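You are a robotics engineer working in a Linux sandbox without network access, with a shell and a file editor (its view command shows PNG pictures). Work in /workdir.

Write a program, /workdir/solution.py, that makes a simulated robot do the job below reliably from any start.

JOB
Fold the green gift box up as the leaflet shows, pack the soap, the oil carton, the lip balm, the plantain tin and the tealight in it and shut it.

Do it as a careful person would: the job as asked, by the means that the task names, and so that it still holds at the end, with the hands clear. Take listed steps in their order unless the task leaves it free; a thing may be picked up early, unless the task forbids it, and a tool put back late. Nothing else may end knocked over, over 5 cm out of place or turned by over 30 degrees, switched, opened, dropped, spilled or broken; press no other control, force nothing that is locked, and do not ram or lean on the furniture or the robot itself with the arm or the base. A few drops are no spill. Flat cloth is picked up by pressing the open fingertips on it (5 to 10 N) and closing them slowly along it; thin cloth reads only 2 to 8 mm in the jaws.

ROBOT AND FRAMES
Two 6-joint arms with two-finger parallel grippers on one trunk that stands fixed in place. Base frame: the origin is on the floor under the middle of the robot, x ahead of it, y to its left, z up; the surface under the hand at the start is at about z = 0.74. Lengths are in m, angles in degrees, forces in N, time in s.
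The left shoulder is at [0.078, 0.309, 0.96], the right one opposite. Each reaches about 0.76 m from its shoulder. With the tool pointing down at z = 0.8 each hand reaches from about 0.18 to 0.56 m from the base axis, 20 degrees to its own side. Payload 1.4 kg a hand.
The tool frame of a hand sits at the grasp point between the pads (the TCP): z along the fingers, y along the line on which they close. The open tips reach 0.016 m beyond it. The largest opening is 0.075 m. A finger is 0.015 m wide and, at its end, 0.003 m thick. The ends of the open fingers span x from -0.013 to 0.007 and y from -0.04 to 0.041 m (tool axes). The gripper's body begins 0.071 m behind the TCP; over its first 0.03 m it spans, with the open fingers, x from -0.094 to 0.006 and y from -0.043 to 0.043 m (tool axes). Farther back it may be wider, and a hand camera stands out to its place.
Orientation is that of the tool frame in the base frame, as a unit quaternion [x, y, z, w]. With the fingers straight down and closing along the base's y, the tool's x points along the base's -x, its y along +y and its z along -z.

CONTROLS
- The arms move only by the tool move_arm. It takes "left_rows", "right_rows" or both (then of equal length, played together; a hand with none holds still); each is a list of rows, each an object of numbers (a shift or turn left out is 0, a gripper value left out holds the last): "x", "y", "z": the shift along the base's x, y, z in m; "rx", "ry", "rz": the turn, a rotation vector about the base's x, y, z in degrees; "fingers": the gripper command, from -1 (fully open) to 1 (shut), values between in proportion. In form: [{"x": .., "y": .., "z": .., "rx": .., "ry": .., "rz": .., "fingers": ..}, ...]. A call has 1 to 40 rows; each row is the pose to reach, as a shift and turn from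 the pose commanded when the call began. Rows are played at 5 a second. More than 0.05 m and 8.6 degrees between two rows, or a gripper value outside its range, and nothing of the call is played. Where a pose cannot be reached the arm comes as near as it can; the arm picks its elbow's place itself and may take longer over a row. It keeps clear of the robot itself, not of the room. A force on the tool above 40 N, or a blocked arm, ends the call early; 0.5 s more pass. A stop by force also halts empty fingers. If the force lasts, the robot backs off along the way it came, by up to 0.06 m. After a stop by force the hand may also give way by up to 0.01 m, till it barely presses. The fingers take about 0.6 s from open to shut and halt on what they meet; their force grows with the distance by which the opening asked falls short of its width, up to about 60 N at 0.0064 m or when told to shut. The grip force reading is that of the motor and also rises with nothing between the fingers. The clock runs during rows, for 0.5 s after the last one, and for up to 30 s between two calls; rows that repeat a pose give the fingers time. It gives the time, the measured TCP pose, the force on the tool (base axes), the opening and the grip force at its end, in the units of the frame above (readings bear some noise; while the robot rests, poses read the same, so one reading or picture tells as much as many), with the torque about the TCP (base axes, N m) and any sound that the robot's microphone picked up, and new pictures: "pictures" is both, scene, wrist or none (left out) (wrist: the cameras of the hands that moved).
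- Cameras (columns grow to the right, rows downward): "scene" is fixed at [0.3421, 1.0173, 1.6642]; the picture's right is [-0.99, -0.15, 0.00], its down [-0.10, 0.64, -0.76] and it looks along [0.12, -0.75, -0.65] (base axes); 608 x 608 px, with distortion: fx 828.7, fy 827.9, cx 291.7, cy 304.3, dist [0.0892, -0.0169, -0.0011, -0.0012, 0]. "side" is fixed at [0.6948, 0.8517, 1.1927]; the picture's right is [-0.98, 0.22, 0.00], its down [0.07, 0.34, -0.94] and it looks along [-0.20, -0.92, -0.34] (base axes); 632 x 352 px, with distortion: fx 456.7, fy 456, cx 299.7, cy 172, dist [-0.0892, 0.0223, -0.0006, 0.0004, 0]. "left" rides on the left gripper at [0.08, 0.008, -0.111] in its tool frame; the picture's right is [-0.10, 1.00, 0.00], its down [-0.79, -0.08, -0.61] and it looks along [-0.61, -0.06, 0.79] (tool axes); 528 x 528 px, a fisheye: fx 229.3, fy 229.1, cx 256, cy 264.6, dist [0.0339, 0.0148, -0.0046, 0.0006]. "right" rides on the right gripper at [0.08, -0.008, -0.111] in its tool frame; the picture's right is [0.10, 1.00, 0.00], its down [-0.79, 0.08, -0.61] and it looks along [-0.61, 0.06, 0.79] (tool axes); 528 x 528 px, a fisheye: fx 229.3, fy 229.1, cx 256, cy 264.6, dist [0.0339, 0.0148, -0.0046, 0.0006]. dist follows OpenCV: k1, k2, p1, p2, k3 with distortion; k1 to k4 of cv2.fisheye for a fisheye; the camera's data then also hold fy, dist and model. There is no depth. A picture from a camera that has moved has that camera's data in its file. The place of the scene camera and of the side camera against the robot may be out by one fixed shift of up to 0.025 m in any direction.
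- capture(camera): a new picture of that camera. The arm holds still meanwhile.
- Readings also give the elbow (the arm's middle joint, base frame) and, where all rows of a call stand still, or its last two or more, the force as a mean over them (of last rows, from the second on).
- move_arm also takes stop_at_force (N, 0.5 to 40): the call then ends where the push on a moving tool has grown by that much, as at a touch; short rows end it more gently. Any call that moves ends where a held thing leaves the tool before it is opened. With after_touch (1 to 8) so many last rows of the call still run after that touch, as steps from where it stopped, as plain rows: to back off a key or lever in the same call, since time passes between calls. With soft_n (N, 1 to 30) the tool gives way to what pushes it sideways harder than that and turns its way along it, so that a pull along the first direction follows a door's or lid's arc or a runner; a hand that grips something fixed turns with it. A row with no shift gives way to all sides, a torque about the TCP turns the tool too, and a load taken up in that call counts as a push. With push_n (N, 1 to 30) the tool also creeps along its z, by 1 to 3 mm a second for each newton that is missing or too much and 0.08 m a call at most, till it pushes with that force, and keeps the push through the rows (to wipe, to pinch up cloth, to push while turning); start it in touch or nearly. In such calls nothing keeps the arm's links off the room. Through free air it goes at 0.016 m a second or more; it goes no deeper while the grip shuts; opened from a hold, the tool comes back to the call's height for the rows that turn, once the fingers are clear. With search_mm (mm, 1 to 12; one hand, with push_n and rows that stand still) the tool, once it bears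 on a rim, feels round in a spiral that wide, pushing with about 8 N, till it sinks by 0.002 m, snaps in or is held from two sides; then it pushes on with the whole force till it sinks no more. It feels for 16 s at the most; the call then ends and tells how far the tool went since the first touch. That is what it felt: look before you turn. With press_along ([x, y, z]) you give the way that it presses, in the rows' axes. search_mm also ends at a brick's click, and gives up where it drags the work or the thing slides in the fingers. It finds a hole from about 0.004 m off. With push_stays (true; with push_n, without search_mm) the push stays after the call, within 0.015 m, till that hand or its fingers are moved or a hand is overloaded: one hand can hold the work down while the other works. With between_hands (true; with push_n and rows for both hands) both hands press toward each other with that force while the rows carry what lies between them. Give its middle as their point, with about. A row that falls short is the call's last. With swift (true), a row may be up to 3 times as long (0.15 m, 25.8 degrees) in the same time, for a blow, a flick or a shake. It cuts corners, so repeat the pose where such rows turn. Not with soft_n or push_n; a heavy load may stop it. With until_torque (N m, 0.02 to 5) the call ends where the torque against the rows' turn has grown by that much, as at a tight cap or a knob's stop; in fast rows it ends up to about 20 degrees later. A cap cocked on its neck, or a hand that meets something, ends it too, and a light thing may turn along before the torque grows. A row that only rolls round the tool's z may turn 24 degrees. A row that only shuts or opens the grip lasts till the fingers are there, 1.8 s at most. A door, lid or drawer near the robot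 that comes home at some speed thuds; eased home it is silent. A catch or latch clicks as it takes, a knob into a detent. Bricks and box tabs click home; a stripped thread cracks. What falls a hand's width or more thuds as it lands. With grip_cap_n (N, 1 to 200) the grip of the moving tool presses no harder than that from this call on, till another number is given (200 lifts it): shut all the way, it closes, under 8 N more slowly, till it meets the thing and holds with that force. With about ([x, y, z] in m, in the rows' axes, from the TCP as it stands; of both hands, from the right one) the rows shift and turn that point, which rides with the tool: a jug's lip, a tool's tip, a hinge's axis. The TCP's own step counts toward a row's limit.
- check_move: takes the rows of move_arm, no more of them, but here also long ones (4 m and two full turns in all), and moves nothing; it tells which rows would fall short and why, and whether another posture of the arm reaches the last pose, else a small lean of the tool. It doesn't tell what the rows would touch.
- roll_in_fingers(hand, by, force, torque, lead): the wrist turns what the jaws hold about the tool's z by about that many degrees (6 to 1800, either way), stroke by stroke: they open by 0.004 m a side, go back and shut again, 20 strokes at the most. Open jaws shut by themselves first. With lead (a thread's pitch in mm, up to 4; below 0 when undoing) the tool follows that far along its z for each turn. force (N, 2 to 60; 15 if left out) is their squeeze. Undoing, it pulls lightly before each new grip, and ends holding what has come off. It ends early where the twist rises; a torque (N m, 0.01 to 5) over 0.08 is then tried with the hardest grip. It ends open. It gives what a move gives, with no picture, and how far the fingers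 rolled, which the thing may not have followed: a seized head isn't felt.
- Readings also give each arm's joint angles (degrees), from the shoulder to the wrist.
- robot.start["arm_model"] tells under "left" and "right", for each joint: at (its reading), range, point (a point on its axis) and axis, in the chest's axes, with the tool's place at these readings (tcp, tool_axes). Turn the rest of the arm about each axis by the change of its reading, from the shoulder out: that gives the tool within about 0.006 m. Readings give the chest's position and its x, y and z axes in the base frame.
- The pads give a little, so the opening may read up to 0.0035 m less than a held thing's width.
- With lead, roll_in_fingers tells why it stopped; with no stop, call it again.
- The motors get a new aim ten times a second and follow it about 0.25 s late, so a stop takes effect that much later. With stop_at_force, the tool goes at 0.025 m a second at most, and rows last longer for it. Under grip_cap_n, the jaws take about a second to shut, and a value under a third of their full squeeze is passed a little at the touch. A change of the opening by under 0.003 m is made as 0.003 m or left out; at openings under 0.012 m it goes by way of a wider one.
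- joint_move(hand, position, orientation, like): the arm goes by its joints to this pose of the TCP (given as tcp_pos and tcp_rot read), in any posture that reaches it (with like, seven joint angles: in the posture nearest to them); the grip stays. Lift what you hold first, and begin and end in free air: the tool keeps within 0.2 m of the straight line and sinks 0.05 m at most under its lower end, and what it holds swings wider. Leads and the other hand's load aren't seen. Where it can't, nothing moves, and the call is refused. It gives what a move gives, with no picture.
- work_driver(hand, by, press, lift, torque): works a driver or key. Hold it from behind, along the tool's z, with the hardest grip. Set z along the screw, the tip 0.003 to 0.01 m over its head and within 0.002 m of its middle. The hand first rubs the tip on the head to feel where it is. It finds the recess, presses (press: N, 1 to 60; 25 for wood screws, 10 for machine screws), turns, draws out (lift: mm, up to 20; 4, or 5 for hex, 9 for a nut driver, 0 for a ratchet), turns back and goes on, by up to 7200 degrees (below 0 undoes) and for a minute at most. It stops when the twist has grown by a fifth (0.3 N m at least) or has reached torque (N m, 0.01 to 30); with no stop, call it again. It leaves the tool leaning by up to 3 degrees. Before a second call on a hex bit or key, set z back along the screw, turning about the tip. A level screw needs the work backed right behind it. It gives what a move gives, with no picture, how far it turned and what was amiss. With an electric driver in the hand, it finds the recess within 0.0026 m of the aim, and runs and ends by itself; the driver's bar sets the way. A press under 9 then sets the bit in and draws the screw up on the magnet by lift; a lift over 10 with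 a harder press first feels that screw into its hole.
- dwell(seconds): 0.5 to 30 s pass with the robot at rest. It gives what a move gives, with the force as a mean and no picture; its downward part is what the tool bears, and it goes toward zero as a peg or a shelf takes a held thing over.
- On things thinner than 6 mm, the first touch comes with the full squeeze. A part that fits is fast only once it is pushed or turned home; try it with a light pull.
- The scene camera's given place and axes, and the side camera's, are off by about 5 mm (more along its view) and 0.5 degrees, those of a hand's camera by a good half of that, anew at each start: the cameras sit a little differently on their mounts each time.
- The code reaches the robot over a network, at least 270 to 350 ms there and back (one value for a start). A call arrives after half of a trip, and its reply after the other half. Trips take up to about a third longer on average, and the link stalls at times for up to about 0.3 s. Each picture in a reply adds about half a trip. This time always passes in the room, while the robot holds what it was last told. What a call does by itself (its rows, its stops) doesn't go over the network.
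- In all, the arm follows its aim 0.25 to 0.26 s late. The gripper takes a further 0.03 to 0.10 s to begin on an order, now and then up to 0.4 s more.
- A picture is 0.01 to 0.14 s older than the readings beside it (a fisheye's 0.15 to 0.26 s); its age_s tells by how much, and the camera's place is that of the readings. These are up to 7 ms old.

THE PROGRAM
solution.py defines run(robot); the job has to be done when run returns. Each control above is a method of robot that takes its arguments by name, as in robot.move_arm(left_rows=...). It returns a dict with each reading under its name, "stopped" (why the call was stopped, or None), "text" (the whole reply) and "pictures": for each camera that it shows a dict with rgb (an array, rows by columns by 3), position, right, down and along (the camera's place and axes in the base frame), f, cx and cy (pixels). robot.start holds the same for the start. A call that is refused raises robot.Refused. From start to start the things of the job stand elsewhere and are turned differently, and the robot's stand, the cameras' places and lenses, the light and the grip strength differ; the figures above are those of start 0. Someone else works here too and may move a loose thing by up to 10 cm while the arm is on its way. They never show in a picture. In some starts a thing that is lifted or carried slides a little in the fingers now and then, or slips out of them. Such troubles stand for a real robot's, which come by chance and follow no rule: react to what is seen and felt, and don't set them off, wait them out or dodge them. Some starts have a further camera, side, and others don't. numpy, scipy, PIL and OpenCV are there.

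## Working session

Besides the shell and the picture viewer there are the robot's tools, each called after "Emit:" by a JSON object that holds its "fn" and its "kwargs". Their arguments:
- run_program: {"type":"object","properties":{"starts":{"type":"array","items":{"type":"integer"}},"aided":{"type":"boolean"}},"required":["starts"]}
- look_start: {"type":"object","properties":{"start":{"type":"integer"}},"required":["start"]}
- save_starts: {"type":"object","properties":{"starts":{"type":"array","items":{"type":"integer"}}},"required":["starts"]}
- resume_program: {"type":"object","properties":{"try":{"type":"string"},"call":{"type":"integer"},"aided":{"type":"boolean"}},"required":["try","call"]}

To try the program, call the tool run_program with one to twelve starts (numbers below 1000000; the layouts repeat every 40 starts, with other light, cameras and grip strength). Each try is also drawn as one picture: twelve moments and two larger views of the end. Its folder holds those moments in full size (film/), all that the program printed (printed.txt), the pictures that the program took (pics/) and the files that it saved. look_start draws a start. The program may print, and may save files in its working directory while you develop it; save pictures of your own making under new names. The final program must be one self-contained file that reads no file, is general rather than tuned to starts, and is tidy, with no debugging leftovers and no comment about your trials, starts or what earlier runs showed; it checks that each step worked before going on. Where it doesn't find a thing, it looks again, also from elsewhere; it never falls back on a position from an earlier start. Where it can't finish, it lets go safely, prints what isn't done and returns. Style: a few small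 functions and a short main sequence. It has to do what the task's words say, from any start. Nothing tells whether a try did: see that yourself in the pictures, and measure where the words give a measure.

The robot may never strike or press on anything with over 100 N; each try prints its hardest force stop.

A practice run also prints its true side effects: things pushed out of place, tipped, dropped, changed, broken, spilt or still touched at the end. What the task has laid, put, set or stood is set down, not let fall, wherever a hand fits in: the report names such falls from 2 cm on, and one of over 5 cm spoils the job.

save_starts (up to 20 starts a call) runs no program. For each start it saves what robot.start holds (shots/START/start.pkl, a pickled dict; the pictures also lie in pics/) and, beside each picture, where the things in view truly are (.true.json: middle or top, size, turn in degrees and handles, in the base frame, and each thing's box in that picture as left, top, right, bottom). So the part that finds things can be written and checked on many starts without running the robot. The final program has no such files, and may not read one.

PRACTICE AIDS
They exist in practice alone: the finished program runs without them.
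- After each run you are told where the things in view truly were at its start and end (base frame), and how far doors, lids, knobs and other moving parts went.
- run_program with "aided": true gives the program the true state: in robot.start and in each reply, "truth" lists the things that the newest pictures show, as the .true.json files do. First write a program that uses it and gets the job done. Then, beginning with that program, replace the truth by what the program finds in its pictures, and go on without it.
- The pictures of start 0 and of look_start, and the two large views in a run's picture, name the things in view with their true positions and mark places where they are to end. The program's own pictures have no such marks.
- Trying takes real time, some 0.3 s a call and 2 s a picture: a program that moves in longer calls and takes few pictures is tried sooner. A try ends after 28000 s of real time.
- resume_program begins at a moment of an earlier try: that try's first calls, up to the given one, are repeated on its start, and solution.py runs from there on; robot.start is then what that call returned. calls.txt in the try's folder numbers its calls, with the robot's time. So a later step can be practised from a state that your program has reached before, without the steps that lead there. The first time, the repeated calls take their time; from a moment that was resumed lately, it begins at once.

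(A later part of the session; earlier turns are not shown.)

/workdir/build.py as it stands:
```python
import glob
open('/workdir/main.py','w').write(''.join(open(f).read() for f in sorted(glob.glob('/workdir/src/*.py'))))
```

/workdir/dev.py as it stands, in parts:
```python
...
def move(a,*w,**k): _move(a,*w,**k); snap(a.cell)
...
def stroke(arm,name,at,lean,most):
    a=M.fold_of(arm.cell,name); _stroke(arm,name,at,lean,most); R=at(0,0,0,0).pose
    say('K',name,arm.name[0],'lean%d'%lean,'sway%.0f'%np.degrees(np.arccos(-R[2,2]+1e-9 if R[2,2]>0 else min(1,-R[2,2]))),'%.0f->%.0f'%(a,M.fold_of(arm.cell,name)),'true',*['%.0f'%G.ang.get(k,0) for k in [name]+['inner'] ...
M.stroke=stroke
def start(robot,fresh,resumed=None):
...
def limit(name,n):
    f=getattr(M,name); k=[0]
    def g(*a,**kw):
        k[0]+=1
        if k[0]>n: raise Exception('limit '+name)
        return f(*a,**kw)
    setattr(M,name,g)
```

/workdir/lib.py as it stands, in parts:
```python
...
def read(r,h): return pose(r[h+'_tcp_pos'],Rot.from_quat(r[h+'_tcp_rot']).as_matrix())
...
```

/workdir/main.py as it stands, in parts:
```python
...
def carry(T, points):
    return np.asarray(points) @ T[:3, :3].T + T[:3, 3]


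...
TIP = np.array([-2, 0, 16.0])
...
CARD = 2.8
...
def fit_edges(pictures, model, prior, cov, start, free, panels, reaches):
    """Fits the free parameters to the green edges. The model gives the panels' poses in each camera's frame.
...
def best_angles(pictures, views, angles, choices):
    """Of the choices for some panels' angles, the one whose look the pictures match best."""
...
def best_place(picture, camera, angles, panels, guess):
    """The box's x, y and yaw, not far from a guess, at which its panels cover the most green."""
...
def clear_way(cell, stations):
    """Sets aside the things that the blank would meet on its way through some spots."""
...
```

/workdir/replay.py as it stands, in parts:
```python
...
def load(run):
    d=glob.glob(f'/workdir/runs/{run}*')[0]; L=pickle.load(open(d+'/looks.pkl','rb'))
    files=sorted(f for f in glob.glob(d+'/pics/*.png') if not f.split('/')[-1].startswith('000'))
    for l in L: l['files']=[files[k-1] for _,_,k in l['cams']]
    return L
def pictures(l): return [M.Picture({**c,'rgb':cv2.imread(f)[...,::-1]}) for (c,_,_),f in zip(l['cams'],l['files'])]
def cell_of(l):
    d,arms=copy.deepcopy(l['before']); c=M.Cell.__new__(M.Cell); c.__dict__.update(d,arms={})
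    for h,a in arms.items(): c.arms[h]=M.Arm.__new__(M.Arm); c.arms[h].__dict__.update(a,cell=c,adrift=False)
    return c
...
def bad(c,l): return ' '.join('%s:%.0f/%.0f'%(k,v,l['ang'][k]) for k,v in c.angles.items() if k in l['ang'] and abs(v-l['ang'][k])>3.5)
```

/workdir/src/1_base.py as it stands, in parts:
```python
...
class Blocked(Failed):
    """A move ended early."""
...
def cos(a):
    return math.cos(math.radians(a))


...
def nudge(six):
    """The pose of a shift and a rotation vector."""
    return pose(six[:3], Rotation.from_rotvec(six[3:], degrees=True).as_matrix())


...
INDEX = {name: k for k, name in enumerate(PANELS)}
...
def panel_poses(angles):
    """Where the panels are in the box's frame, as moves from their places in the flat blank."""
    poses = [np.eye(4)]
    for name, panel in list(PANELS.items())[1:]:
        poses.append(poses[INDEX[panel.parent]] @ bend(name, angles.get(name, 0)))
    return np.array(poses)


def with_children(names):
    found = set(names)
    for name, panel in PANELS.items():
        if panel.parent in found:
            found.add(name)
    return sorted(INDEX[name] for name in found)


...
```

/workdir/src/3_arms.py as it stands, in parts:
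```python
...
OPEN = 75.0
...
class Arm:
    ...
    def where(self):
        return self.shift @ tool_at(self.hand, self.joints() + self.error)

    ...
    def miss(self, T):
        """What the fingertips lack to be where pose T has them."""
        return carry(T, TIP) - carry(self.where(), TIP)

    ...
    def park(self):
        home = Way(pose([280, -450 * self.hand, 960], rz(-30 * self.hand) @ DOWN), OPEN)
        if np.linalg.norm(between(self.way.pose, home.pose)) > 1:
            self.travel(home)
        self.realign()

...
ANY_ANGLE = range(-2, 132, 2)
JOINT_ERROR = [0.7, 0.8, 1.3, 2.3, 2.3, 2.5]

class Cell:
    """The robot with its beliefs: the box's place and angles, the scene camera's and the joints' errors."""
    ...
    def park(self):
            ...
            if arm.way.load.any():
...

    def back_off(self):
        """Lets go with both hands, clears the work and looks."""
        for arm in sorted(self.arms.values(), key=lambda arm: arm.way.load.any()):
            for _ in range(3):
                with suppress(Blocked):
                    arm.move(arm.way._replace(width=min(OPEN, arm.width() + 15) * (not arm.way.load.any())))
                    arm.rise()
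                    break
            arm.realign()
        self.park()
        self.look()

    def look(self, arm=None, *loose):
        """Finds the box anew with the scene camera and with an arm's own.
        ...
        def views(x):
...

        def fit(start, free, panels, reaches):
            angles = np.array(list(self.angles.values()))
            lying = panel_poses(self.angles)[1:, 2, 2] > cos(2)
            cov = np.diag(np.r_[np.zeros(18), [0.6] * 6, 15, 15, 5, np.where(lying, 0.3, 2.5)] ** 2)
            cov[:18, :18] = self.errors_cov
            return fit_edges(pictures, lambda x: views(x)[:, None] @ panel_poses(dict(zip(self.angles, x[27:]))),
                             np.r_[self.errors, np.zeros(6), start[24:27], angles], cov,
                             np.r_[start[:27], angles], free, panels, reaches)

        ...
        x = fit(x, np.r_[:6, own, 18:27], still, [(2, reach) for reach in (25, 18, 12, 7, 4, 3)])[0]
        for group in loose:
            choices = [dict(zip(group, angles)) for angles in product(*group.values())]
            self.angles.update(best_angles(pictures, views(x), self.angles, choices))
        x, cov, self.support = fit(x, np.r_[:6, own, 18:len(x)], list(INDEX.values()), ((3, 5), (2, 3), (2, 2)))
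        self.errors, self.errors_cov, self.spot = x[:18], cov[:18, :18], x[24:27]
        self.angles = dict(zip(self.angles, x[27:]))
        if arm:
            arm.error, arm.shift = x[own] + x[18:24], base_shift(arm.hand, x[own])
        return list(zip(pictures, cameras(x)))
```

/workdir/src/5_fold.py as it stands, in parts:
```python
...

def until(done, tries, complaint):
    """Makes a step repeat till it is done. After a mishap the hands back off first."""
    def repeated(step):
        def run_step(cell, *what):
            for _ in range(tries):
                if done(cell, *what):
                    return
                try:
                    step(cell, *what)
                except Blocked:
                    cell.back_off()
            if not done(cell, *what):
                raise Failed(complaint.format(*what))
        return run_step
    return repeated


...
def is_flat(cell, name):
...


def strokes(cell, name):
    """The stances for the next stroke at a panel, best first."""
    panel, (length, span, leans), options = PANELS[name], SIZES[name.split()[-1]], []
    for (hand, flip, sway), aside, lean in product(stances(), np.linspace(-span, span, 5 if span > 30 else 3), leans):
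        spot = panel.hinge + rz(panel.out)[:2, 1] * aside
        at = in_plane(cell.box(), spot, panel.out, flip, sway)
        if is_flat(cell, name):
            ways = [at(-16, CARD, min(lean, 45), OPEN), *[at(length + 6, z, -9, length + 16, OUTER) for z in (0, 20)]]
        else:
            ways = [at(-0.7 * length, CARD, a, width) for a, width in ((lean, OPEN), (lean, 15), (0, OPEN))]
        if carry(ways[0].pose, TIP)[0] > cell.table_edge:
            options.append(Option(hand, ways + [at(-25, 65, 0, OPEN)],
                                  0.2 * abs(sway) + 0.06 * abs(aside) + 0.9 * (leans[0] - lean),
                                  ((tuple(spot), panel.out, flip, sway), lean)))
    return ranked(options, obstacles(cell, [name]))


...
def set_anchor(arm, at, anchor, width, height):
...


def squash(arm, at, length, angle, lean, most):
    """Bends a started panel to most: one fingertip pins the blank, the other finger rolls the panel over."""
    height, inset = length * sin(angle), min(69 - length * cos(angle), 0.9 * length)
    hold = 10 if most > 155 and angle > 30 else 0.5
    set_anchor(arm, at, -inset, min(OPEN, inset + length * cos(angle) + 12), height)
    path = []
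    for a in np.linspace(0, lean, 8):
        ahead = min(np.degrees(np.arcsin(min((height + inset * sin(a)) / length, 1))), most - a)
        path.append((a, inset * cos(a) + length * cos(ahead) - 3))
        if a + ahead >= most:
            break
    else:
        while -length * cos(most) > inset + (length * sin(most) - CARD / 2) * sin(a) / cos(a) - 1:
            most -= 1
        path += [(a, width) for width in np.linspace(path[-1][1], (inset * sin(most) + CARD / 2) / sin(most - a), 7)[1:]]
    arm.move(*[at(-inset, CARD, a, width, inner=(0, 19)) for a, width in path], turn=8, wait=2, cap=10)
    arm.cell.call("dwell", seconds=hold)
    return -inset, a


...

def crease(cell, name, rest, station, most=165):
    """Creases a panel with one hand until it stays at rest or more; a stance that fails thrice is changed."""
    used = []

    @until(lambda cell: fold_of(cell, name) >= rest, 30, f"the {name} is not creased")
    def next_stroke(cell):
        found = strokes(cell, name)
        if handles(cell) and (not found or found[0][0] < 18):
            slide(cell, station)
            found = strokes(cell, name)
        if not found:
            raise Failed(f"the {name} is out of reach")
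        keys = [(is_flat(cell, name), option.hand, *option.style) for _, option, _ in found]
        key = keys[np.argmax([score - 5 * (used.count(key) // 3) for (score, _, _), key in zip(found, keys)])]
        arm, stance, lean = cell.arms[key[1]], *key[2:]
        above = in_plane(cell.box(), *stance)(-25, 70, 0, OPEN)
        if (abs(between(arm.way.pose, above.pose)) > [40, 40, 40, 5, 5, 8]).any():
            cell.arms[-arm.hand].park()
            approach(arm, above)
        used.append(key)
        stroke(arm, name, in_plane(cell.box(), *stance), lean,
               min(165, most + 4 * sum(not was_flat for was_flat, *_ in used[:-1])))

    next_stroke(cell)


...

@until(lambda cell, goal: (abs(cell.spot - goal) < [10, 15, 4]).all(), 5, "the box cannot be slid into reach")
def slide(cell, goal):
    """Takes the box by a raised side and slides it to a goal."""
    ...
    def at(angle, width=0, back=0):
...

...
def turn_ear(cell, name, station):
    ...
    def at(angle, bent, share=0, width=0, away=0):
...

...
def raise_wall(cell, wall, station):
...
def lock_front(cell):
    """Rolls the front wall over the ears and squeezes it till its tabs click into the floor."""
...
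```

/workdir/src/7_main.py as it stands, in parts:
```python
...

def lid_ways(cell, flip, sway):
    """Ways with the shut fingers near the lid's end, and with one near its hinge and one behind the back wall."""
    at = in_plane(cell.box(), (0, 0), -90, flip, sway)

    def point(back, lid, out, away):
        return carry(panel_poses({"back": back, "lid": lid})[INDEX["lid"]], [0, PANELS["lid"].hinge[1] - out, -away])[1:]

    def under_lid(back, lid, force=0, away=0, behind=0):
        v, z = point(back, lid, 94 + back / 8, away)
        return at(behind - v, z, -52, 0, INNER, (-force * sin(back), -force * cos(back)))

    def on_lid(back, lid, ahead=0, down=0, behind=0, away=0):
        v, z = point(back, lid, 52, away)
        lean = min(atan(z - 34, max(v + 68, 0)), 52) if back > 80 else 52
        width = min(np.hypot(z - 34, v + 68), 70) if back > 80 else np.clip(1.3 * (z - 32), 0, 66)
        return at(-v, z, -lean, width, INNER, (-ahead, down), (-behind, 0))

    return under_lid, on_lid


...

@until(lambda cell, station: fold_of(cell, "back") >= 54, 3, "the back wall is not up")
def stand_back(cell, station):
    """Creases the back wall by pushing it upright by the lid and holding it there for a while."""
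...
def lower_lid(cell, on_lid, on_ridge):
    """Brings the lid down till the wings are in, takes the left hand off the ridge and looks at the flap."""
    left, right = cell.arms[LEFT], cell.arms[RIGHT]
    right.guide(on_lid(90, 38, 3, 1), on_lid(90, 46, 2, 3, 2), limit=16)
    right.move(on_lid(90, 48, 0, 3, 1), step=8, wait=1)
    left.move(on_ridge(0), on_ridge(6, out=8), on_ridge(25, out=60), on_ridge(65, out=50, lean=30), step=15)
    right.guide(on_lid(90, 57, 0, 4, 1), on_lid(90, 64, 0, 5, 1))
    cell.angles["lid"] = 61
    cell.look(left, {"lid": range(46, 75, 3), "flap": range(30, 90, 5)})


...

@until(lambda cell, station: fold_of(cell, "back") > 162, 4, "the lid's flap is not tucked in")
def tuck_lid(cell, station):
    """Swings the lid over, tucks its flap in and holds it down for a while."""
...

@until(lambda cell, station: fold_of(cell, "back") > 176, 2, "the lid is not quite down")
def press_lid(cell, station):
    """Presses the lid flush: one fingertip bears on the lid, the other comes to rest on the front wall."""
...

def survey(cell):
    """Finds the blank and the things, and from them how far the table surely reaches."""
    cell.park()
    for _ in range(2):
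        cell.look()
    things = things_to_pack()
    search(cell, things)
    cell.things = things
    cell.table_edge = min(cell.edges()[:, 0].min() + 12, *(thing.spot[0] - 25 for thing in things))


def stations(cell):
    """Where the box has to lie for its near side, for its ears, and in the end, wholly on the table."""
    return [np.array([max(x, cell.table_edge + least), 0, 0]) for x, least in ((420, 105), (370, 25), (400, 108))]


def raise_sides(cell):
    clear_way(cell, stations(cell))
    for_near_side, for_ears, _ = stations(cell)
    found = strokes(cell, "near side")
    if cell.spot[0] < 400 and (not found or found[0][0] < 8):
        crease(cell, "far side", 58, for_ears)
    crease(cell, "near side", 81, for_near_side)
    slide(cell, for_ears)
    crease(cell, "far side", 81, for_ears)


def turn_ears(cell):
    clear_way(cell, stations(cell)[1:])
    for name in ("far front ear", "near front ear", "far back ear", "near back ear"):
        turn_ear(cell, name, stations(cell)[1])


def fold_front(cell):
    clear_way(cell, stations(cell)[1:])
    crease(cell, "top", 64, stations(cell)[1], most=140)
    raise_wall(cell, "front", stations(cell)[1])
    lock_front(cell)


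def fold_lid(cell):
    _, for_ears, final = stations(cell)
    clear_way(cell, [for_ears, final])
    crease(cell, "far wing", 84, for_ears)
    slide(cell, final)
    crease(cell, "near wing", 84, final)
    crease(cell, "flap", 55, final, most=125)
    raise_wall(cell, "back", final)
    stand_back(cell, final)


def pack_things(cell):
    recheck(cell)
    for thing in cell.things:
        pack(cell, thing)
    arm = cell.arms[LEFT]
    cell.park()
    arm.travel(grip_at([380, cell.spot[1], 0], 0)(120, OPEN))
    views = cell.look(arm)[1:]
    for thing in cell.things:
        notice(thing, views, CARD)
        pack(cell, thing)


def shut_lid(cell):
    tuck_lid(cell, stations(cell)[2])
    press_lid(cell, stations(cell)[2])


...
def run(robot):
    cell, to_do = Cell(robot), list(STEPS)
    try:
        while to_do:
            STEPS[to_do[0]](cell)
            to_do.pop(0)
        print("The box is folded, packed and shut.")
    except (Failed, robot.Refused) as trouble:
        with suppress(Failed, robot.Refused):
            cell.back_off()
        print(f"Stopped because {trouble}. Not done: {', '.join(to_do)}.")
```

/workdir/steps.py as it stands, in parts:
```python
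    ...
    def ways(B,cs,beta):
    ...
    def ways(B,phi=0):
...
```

```bash
cd /workdir; sed -n 1,30p src/1_base.py; python3 - <<'E'
import re
p='src/3_arms.py'; s=open(p).read()
a=s.index("        def fit(start, free, panels, reaches):"); b=s.index("        if arm:\n            arm.error, arm.shift")
s=s[:a]+'''        def fit(start, angles, free, panels, reaches):
            lying = panel_poses(angles)[1:, 2, 2] > cos(2)
            cov = np.diag(np.r_[np.zeros(18), [0.6] * 6, 15, 15, 5, np.where(lying, 0.3, 2.5)] ** 2)
            cov[:18, :18] = self.errors_cov
            return fit_edges(pictures, lambda x: views(x)[:, None] @ panel_poses(dict(zip(angles, x[27:]))),
                             np.r_[self.errors, np.zeros(6), start[24:27], list(angles.values())], cov,
                             np.r_[start[:27], list(angles.values())], free, panels, reaches)

        def find(spots):
            angles = dict(self.angles)
            x = max((fit(np.r_[self.errors, np.zeros(6), spot], angles, np.r_[:6, 24:27], still, np.c_[[12, 12, 8, 5, 3, 2]])
                     for spot in spots), key=lambda result: result[2])[0]
            x = fit(x, angles, np.r_[:6, own, 18:27], still, [(2, reach) for reach in (25, 18, 12, 7, 4, 3)])[0]
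            for group in loose:
                choices = [dict(zip(group, values)) for values in product(*group.values())]
                angles.update(best_angles(pictures, views(x), angles, choices))
            x, cov, support = fit(x, angles, np.r_[:6, own, 18:len(x)], list(INDEX.values()), ((3, 5), (2, 3), (2, 2)))
            return sum(support), x, cov

        moving = with_children([name for group in loose for name in group])
        still = [k for k in INDEX.values() if k not in moving]
        greenest = best_place(pictures[0], pictures[0].pose @ nudge(self.errors[:6]), self.angles, still, self.spot)
        self.support, x, cov = find([self.spot, greenest])
        if self.support < SURE:
            self.support, x, cov = find(self.spot + np.mgrid[-90:91:30, -90:91:30, -12:13:12].reshape(3, -1).T)
        if self.support < SURE and arm:
            raise Blocked("the box is not to be seen")
        self.errors, self.errors_cov, self.spot = x[:18], cov[:18, :18], x[24:27]
        self.angles = dict(zip(self.angles, x[27:]))
'''+s[b:]
s=s.replace('JOINT_ERROR = [','SURE = 80  # so many edge points have to bear out a fit\nJOINT_ERROR = [')
open(p,'w').write(s)
E
python3 build.py; cat > /tmp/r1.py <<'E'
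import sys; sys.path.insert(0,'/workdir')
from replay import *
import time
L=load('087_start17')
for l in L:
    if l['n'] in (929,1034,1048):
        c=cell_of(l); t=time.time()
        try: look(c,l); print(l['n'],c.support,c.spot-l['box'],bad(c,l),time.time()-t)
        except M.Blocked as e: print(l['n'],e,c.support,time.time()-t)
    if l['n'] in (929,942,1034,1048,869,874):
        c=cell_of(l if l['n']!=942 else [k for k in L if k['n']==929][0]); t=time.time(); l={**l,'loose':({'back':range(0,91,6),'lid':range(0,97,6)},{'flap':range(10,95,6)})}
        try: look(c,l); print(' wide',l['n'],c.support,c.spot-l['box'],bad(c,l),time.time()-t)
        except M.Blocked as e: print(l['n'],e,c.support,time.time()-t)
E
python3 /tmp/r1.py
```

```text
"""Folds the green gift box, packs five things in it and shuts it.

Lengths are in mm, angles in degrees, forces in N. The box's frame has its origin under the middle
of its floor, u along the front wall and v toward it. A panel's angle is 0 where it lies flat.
"""
import math
import re
from collections import namedtuple
from contextlib import suppress
from functools import lru_cache, partial
from itertools import product

import cv2
import numpy as np
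from scipy.ndimage import map_coordinates
from scipy.spatial.transform import Rotation

TABLE = 740.0


class Failed(Exception):
    """A step could not be done."""


class Blocked(Failed):
    """A move ended early."""


# ---------------------------------------------------------------- geometry

 wide 869 125 [ 1.2 -2.6  0.2] top:74/93 inner:93/86 back:55/45 lid:-0/12 flap:16/62 near front ear:82/90 far side:95/90 far wing:99/95 2.4132497310638428
874 the box is not to be seen 66 17.991307020187378
929 136 [ -1.8 -75.6   3. ] top:74/93 inner:93/86 back:87/48 lid:95/24 flap:58/69 near wing:85/80 far side:94/90 far back ear:85/90 far wing:99/95 0.8531577587127686
 wide 929 164 [ -1.7 -75.6   3.1] top:74/93 inner:93/86 back:90/48 lid:96/24 flap:64/69 near side:93/90 near wing:85/80 far side:94/90 far back ear:85/90 far wing:99/95 1.5780689716339111
 wide 942 130 [ 35.3 -38.6 -13.9] top:74/93 inner:93/86 back:36/24 lid:30/36 flap:47/95 near side:93/90 near back ear:86/82 near wing:85/79 far side:94/89 far wing:99/95 0.6564676761627197
1034 the box is not to be seen 38 20.374457120895386
1034 the box is not to be seen 32 16.34434175491333
1048 104 [-53.9 -13.7  -0.5] top:74/95 inner:93/84 back:52/10 lid:60/-5 flap:60/94 near back ear:86/81 near wing:91/79 far back ear:85/80 far wing:99/95 0.5350203514099121
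 wide 1048 138 [-54.1 -13.7  -0.6] top:74/95 inner:93/84 back:0/10 lid:60/-5 flap:77/94 near back ear:86/81 near wing:92/79 far back ear:86/80 far wing:101/95 0.8026614189147949
```

```bash
cd /workdir; sed -i "s|files=sorted(f for f in glob.glob(d+'/pics/\*.png') if not f.split('/')\[-1\].startswith('000'))|files=sorted((f for f in glob.glob(d+'/pics/*.png') if not f.split('/')[-1].startswith('000')),key=lambda f:int(f.split('/')[-1].split('_')[0]))|" replay.py; python3 /tmp/r1.py
```

```text
 wide 869 312 [ 1.2 -1.4  0.4] top:74/93 inner:93/86 back:49/45 lid:8/12 near front ear:82/90 far side:94/90 far wing:99/95 2.1491587162017822
 wide 874 328 [-1.2 -1.7  0.8] top:74/93 inner:93/86 lid:20/12 near front ear:84/90 far wing:99/95 1.4966247081756592
929 274 [-1.  -1.6 -0.2] top:74/93 inner:93/86 lid:36/24 flap:54/69 near side:93/90 near wing:84/80 far back ear:85/90 far wing:100/95 16.66951560974121
 wide 929 301 [-0.8 -1.5 -0.3] top:74/93 inner:93/86 back:37/48 lid:43/24 flap:54/69 far back ear:86/90 far wing:98/95 20.99569869041443
 wide 942 153 [ 0.1 -2.2 -0.2] top:74/93 inner:93/86 back:-0/24 lid:65/36 flap:76/95 near side:93/90 near back ear:86/82 near wing:85/79 far wing:100/95 0.9821388721466064
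1034 173 [  1.2 -10.7   0. ] top:74/95 inner:93/84 back:52/6 lid:60/36 flap:60/95 near back ear:86/81 near wing:91/79 far side:94/90 far back ear:85/81 far wing:99/95 0.977503776550293
 wide 1034 286 [-2.2 -1.5 -0.3] top:74/95 inner:93/84 back:-0/6 lid:65/36 flap:78/95 near side:93/90 near back ear:86/81 near wing:92/79 far back ear:85/81 far wing:99/95 1.452260971069336
1048 108 [ 0.5 -2.8 -0.2] top:74/95 inner:93/84 back:51/10 lid:59/-5 flap:60/94 near back ear:86/81 near wing:91/79 far side:94/90 far back ear:85/80 far wing:99/95 0.43807005882263184
 wide 1048 161 [ 0.4 -2.9 -0.2] top:74/95 inner:93/84 back:0/10 lid:0/-5 near back ear:86/81 near wing:92/79 far side:94/90 far back ear:85/80 0.7134993076324463
```

```bash
cd /workdir; python3 - <<'E'
def sub(p,*pairs):
    s=open(p).read()
    for a,b in pairs:
        assert s.count(a)==1,(p,a,s.count(a)); s=s.replace(a,b)
    open(p,'w').write(s)
sub('src/3_arms.py',
 ('def back_off(self):','def back_off(self, *loose):'),
 ('        self.park()\n        self.look()\n','        self.park()\n        self.look(None, *loose)\n'))
sub('src/5_fold.py',
 ('def until(done, tries, complaint):\n    """Makes a step repeat till it is done. After a mishap the hands back off first."""',
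  'def until(done, tries, complaint=None, loose=()):\n    """Makes a step repeat till it is done. After a mishap the hands back off and the loose panels are looked at."""'),
 ('                    cell.back_off()\n            if not done(cell, *what):','                    cell.back_off(*loose)\n            if complaint and not done(cell, *what):'),
 ('if carry(ways[0].pose, TIP)[0] > cell.table_edge:','if carry(at(-25, 0, 0, 0).pose, TIP)[0] > cell.table_edge:'),
 ('''min(69 - length * cos(angle), 0.9 * length)
    hold = 10 if most > 155 and angle > 30 else 0.5
    set_anchor(arm, at, -inset, min(OPEN, inset + length * cos(angle) + 12), height)
    path = []''','''min(69 - length * cos(angle), 1.15 * length)
    hold, anchor, path = 12 if most > 145 and angle > 30 else 0.5, -inset, []
    set_anchor(arm, at, anchor, min(OPEN, inset + length * cos(angle) + 12), height)
    inward = (at(0, 0, 0, 0).pose - at(1, 0, 0, 0).pose)[:3, 3]
    inset -= np.clip(arm.miss(arm.way.pose) @ inward, 0, 10)'''),
 ('arm.move(*[at(-inset, CARD, a, width, inner=(0, 19)) for a, width in path]','arm.move(*[at(anchor, CARD, a, width, inner=(0, 19)) for a, width in path]'),
 ('    return -inset, a\n','    return anchor, a\n'),
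 ('def crease(cell, name, rest, station, most=165):','def crease(cell, name, rest, most, station):'),
 ('>= rest, 30,','>= rest, 45,'),
 ('< [10, 15, 4]).all(), 5, "the box cannot be slid into reach")','< [10, 15, 4]).all(), 3)'),
)
sub('src/7_main.py',
 ('def lid_ways(cell','LID_ANGLES = {"back": range(0, 91, 6), "lid": range(0, 97, 6)}, {"flap": range(10, 95, 6)}\n\n\ndef lid_ways(cell'),
 ('3, "the back wall is not up")','3, "the back wall is not up", LID_ANGLES)'),
 ('''4, "the lid's flap is not tucked in")''','''4, "the lid's flap is not tucked in", LID_ANGLES)'''),
 ('2, "the lid is not quite down")','2, "the lid is not quite down", LID_ANGLES)'),
 ('''{"lid": range(46, 75, 3), "flap": range(30, 90, 5)})\n''','''{"lid": range(37, 75, 3), "flap": range(30, 90, 5)})
    if cell.angles["lid"] < 48:
        raise Blocked("a wing is caught on a side")\n'''),
 ('''    """Where the box has to lie for its near side, for its ears, and in the end, wholly on the table."""
    return [np.array([max(x, cell.table_edge + least), 0, 0]) for x, least in ((420, 105), (370, 25), (400, 108))]
''','''    """Where the box has to lie for some steps: within reach, and far enough from the table's edge."""
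    return [np.array([max(x, cell.table_edge + least), y, yaw]) for x, y, yaw, least in map(STATIONS.get, names)]
'''),
 ('def stations(cell):','def stations(cell, *names):'),
 ('def survey(cell):','''STATIONS = {"near side": (420, 0, 0, 105), "far side": (345, 10, 20, 30), "ears": (370, 0, 0, 25),
            "near wing": (420, 0, -15, 125), "final": (400, 0, 0, 108)}


def survey(cell):'''),
)
s=open('src/7_main.py').read()
a=s.index('def raise_sides'); b=s.index('def pack_things')
s=s[:a]+'''def raise_sides(cell):
    for_near_side, for_far_side, _ = route = stations(cell, "near side", "far side", "ears")
    clear_way(cell, route)
    found = strokes(cell, "near side")
    if cell.spot[0] < 400 and (not found or found[0][0] < 8):
        crease(cell, "far side", 58, 150, for_far_side)
    crease(cell, "near side", 81, 150, for_near_side)
    if is_flat(cell, "far side"):
        slide(cell, for_far_side)
    crease(cell, "far side", 81, 150, for_far_side)


def turn_ears(cell):
    for_ears, _ = route = stations(cell, "ears", "final")
    clear_way(cell, route)
    for name in ("far front ear", "near front ear", "far back ear", "near back ear"):
        turn_ear(cell, name, for_ears)


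def fold_front(cell):
    for_ears, _ = route = stations(cell, "ears", "final")
    clear_way(cell, route)
    crease(cell, "top", 64, 140, for_ears)
    raise_wall(cell, "front", for_ears)
    lock_front(cell)


def fold_lid(cell):
    for_ears, for_near_wing, final = route = stations(cell, "ears", "near wing", "final")
    clear_way(cell, route)
    crease(cell, "far wing", 88, 160, for_ears)
    slide(cell, for_near_wing)
    crease(cell, "near wing", 88, 160, for_near_wing)
    crease(cell, "flap", 55, 125, final)
    raise_wall(cell, "back", final)
    stand_back(cell, final)


'''+s[b:]
s=s.replace('''    tuck_lid(cell, stations(cell)[2])
    press_lid(cell, stations(cell)[2])''','''    final, = stations(cell, "final")
    tuck_lid(cell, final)
    press_lid(cell, final)''')
open('src/7_main.py','w').write(s)
E
python3 build.py; sed -i 's/^def back_off(c): \(.*\); _back(c)$/def back_off(c,*l): \1; _back(c,*l)/' dev.py
python3 - <<'E'
s=open('/workdir/dev.py').read()
s=s.replace("'sway%.0f'%np.degrees(np.arccos(-R[2,2]+1e-9 if R[2,2]>0 else min(1,-R[2,2])))","'sway%.0f'%np.degrees(np.arcsin(-R[2,0]))")
open('/workdir/dev.py','w').write(s)
E
cat > solution.py <<'E'
import sys; sys.path.insert(0,'/workdir')
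import dev, main as M, numpy as np
def go(robot):
    c=M.Cell(robot); M.survey(c); dev.limit('stroke',22)
    if c.spot[0]<390:
        M.crease(c,'far side',81,150,c.spot); return
    M.crease(c,'near side',81,150,M.stations(c,'near side')[0])
    w,=M.stations(c,'near wing'); M.slide(c,w); M.crease(c,'near wing',88,160,w)
def run(robot): dev.start(robot,go,None)
E
```

```text
(no output)
```

Emit:
{"fn": "run_program", "kwargs": {"starts": [29,20,10,30,39,9,12,28,15,22,33,64], "aided": true}}

```text
start 29: the program ran to its end; ended at 135 s after 58 calls; force stops 0; side effects: none; picture: runs/088_start29/film.png
truly, at the start (base frame, m): green gift box middle [0.331, 0.074, 0.741], turned 178.0 degrees; soap middle [0.33, 0.386, 0.75], turned -94.0 degrees; green gift box inside top [0.331, 0.073, 0.743], turned 178.0 degrees; oil carton middle [0.3, -0.388, 0.751], turned -107.0 degrees; lip balm middle [0.316, -0.319, 0.751], turned -71.0 degrees; plantain tin middle [0.244, 0.282, 0.749], turned -63.0 degrees; tealight middle [0.395, 0.325, 0.748], turned -88.0 degrees; green gift box back wall middle [0.327, -0.017, 0.741], turned to -0.0 degrees (shut 90.0, open 0.0); green gift box right back ear middle [0.202, -0.011, 0.741], turned to 0.0 degrees (shut 90.0, open 0.0); green gift box right lid wing middle [0.209, -0.101, 0.741], turned to 0.0 degrees (shut 90.0, open 0.0); green gift box lid middle [0.324, -0.103, 0.741], turned to -0.0 degrees (shut 90.0, open 0.0); green gift box right side middle [0.205, 0.079, 0.741], turned to 0.0 degrees (shut 90.0, open 0.0); green gift box lid flap middle [0.321, -0.184, 0.741], turned to 0.0 degrees (shut 90.0, open 0.0); green gift box left lid wing middle [0.439, -0.11, 0.741],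 turned to 0.0 degrees (shut 90.0, open 0.0); green gift box inner wall middle [0.337, 0.221, 0.741], turned to -0.0 degrees (shut 90.0, open 0.0); green gift box left back ear middle [0.453, -0.021, 0.741], turned to 0.0 degrees (shut 90.0, open 0.0)
truly, at the end (base frame, m): green gift box middle [0.318, 0.069, 0.741], turned 177.0 degrees; soap middle [0.33, 0.386, 0.75], turned -94.0 degrees; green gift box inside top [0.318, 0.067, 0.743], turned 177.0 degrees; oil carton middle [0.3, -0.388, 0.751], turned -107.0 degrees; lip balm middle [0.316, -0.319, 0.751], turned -71.0 degrees; plantain tin middle [0.244, 0.282, 0.749], turned -63.0 degrees; tealight middle [0.395, 0.325, 0.748], turned -88.0 degrees; green gift box left side middle [0.423, 0.063, 0.766], turned to 82.7 degrees (shut 90.0, open 0.0); green gift box left front ear middle [0.428, 0.155, 0.766], turned to 0.2 degrees (shut 90.0, open 0.0); green gift box left back ear middle [0.417, -0.027, 0.766], turned to 0.2 degrees (shut 90.0, open 0.0); green gift box front wall middle [0.323, 0.16, 0.742], turned to 0.3 degrees (shut 90.0, open 0.0); green gift box back wall middle [0.313, -0.022, 0.742], turned to 0.0 degrees (shut 90.0, open 0.0); green gift box wall top middle [0.325, 0.188, 0.742], turned to -0.0 degrees (shut 90.0, open 0.0); green gift box inner wall middle [0.327, 0.215, 0.742], turned to -0.0 degrees (shut 90.0, open 0.0); green gift box left lid wing middle [0.423, -0.117, 0.742], turned to 0.1 degrees (shut 90.0, open 0.0); green gift box lid middle [0.308, -0.108, 0.742], turned to -0.0 degrees (shut 90.0, open 0.0)
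truly, parts that move: green gift box back wall turns from 90 (shut) to 0 (open) degrees: -0 at the start, -0 to 0.1 on the way, 0 at the end; green gift box right back ear turns from 90 (shut) to 0 (open) degrees: 0 at the start, 0 to 0 on the way, 0 at the end; green gift box right lid wing turns from 90 (shut) to 0 (open) degrees: 0 at the start, 0 to 0 on the way, 0 at the end; green gift box lid turns from 90 (shut) to 0 (open) degrees: -0 at the start, -0.1 to -0 on the way, -0 at the end; green gift box right side turns from 90 (shut) to 0 (open) degrees: 0 at the start, 0 to 0 on the way, 0 at the end; green gift box lid flap turns from 90 (shut) to 0 (open) degrees: 0 at the start, 0 to 0 on the way, 0 at the end; green gift box left lid wing turns from 90 (shut) to 0 (open) degrees: 0 at the start, 0 to 0.1 on the way, 0.1 at the end; green gift box inner wall turns from 90 (shut) to 0 (open) degrees: -0 at the start, -0 to -0 on the way, -0 at the end

start 20: the program ran to its end; ended at 146 s after 65 calls; force stops 1, the hardest at 40 N; side effects: none; picture: runs/088_start20/film.png
truly, at the start (base frame, m): green gift box middle [0.339, -0.024, 0.741], turned -164.0 degrees; soap middle [0.305, 0.312, 0.75], turned 79.0 degrees; green gift box inside top [0.34, -0.026, 0.743], turned -164.0 degrees; oil carton middle [0.31, -0.473, 0.751], turned -177.0 degrees; lip balm middle [0.294, -0.369, 0.751], turned 132.0 degrees; plantain tin middle [0.295, 0.231, 0.749], turned 93.0 degrees; tealight middle [0.392, 0.223, 0.748], turned -104.0 degrees; green gift box lid middle [0.387, -0.195, 0.741], turned to -0.0 degrees (shut 90.0, open 0.0); green gift box back wall middle [0.364, -0.112, 0.741], turned to -0.0 degrees (shut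 90.0, open 0.0); green gift box right lid wing middle [0.277, -0.229, 0.741], turned to 0.0 degrees (shut 90.0, open 0.0); green gift box right back ear middle [0.242, -0.146, 0.741], turned to 0.0 degrees (shut 90.0, open 0.0); green gift box lid flap middle [0.409, -0.273, 0.741], turned to 0.0 degrees (shut 90.0, open 0.0); green gift box inner wall middle [0.3, 0.117, 0.741], turned to -0.0 degrees (shut 90.0, open 0.0); green gift box wall top middle [0.307, 0.09, 0.741], turned to -0.0 degrees (shut 90.0, open 0.0); green gift box front wall middle [0.314, 0.064, 0.741], turned to -0.0 degrees (shut 90.0, open 0.0); green gift box left lid wing middle [0.499, -0.167, 0.741], turned to 0.0 degrees (shut 90.0, open 0.0)
truly, at the end (base frame, m): green gift box middle [0.329, -0.027, 0.741], turned -163.0 degrees; soap middle [0.305, 0.312, 0.75], turned 79.0 degrees; green gift box inside top [0.329, -0.028, 0.743], turned -163.0 degrees; oil carton middle [0.31, -0.473, 0.751], turned -177.0 degrees; lip balm middle [0.294, -0.369, 0.751], turned 132.0 degrees; plantain tin middle [0.295, 0.231, 0.749], turned 93.0 degrees; tealight middle [0.392, 0.223, 0.748], turned -104.0 degrees; green gift box left side middle [0.429, 0.003, 0.766], turned to 81.8 degrees (shut 90.0, open 0.0); green gift box left back ear middle [0.456, -0.084, 0.766], turned to -1.1 degrees (shut 90.0, open 0.0); green gift box left front ear middle [0.403, 0.092, 0.766], turned to -1.1 degrees (shut 90.0, open 0.0); green gift box back wall middle [0.355, -0.114, 0.742], turned to 0.1 degrees (shut 90.0, open 0.0); green gift box front wall middle [0.303, 0.061, 0.742], turned to 0.5 degrees (shut 90.0, open 0.0); green gift box wall top middle [0.295, 0.087, 0.742], turned to -0.1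 degrees (shut 90.0, open 0.0); green gift box left lid wing middle [0.491, -0.166, 0.742], turned to 0.1 degrees (shut 90.0, open 0.0); green gift box inner wall middle [0.287, 0.114, 0.742], turned to -0.0 degrees (shut 90.0, open 0.0); green gift box lid middle [0.38, -0.197, 0.742], turned to -0.1 degrees (shut 90.0, open 0.0)
truly, parts that move: green gift box lid turns from 90 (shut) to 0 (open) degrees: -0 at the start, -0.4 to -0 on the way, -0.1 at the end; green gift box back wall turns from 90 (shut) to 0 (open) degrees: -0 at the start, -0 to 0.3 on the way, 0.1 at the end; green gift box right lid wing turns from 90 (shut) to 0 (open) degrees: 0 at the start, 0 to 0 on the way, -0 at the end; green gift box right back ear turns from 90 (shut) to 0 (open) degrees: 0 at the start, 0 to 0.2 on the way, 0.2 at the end; green gift box lid flap turns from 90 (shut) to 0 (open) degrees: 0 at the start, 0 to 0 on the way, -0 at the end; green gift box inner wall turns from 90 (shut) to 0 (open) degrees: -0 at the start, -0 to -0 on the way, -0 at the end; green gift box wall top turns from 90 (shut) to 0 (open) degrees: -0 at the start, -0.1 to -0 on the way, -0.1 at the end; green gift box front wall turns from 90 (shut) to 0 (open) degrees: -0 at the start, -0 to 0.9 on the way, 0.5 at the end

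start 10: the program ran to its end; ended at 185 s after 78 calls; force stops 0; side effects: none; picture: runs/088_start10/film.png
truly, at the start (base frame, m): green gift box middle [0.368, 0.068, 0.741], turned -156.0 degrees; soap middle [0.343, 0.476, 0.75], turned -112.0 degrees; green gift box inside top [0.369, 0.066, 0.743], turned -156.0 degrees; oil carton middle [0.346, -0.355, 0.751], turned -115.0 degrees; lip balm middle [0.351, -0.254, 0.751], turned 80.0 degrees; plantain tin middle [0.317, 0.368, 0.749], turned -71.0 degrees; tealight middle [0.41, 0.324, 0.748], turned -178.0 degrees; green gift box right back ear middle [0.29, -0.066, 0.741], turned to 0.0 degrees (shut 90.0, open 0.0); green gift box right side middle [0.253, 0.017, 0.741], turned to 0.0 degrees (shut 90.0, open 0.0); green gift box right lid wing middle [0.336, -0.144, 0.741], turned to 0.0 degrees (shut 90.0, open 0.0); green gift box back wall middle [0.405, -0.016, 0.741], turned to -0.0 degrees (shut 90.0, open 0.0); green gift box inner wall middle [0.309, 0.202, 0.741], turned to -0.0 degrees (shut 90.0, open 0.0); green gift box right front ear middle [0.216, 0.101, 0.741], turned to -0.0 degrees (shut 90.0, open 0.0); green gift box wall top middle [0.32, 0.177, 0.741], turned to -0.0 degrees (shut 90.0, open 0.0); green gift box lid middle [0.44, -0.095, 0.741], turned to -0.0 degrees (shut 90.0, open 0.0); green gift box front wall middle [0.331, 0.151, 0.741], turned to -0.0 degrees (shut 90.0, open 0.0)
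truly, at the end (base frame, m): green gift box middle [0.356, 0.057, 0.741], turned -156.0 degrees; soap middle [0.343, 0.476, 0.75], turned -112.0 degrees; green gift box inside top [0.357, 0.055, 0.743], turned -156.0 degrees; oil carton middle [0.346, -0.355, 0.751], turned -115.0 degrees; lip balm middle [0.351, -0.254, 0.751], turned 80.0 degrees; plantain tin middle [0.317, 0.368, 0.749], turned -71.0 degrees; tealight middle [0.41, 0.324, 0.748], turned -178.0 degrees; green gift box left side middle [0.452, 0.1, 0.766], turned to 82.5 degrees (shut 90.0, open 0.0); green gift box left front ear middle [0.413, 0.184, 0.766], turned to 0.0 degrees (shut 90.0, open 0.0); green gift box left back ear middle [0.489, 0.017, 0.766], turned to -0.0 degrees (shut 90.0, open 0.0); green gift box front wall middle [0.318, 0.14, 0.742], turned to 0.1 degrees (shut 90.0, open 0.0); green gift box back wall middle [0.394, -0.027, 0.742], turned to 0.1 degrees (shut 90.0, open 0.0); green gift box wall top middle [0.307, 0.165, 0.742], turned to -0.0 degrees (shut 90.0, open 0.0); green gift box inner wall middle [0.296, 0.19, 0.742], turned to -0.0 degrees (shut 90.0, open 0.0); green gift box left lid wing middle [0.535, -0.06, 0.742], turned to 0.0 degrees (shut 90.0, open 0.0); green gift box lid middle [0.429, -0.105, 0.742], turned to -0.1 degrees (shut 90.0, open 0.0)
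truly, parts that move: green gift box right back ear turns from 90 (shut) to 0 (open) degrees: 0 at the start, 0 to 0 on the way, 0 at the end; green gift box right side turns from 90 (shut) to 0 (open) degrees: 0 at the start, 0 to 0 on the way, 0 at the end; green gift box right lid wing turns from 90 (shut) to 0 (open) degrees: 0 at the start, 0 to 0 on the way, 0 at the end; green gift box back wall turns from 90 (shut) to 0 (open) degrees: -0 at the start, -0 to 0.1 on the way, 0.1 at the end; green gift box inner wall turns from 90 (shut) to 0 (open) degrees: -0 at the start, -0 to -0 on the way, -0 at the end; green gift box right front ear turns from 90 (shut) to 0 (open) degrees: -0 at the start, -0 to -0 on the way, -0 at the end; green gift box wall top turns from 90 (shut) to 0 (open) degrees: -0 at the start, -0 to -0 on the way, -0 at the end; green gift box lid turns from 90 (shut) to 0 (open) degrees: -0 at the start, -0.1 to -0 on the way, -0.1 at the end

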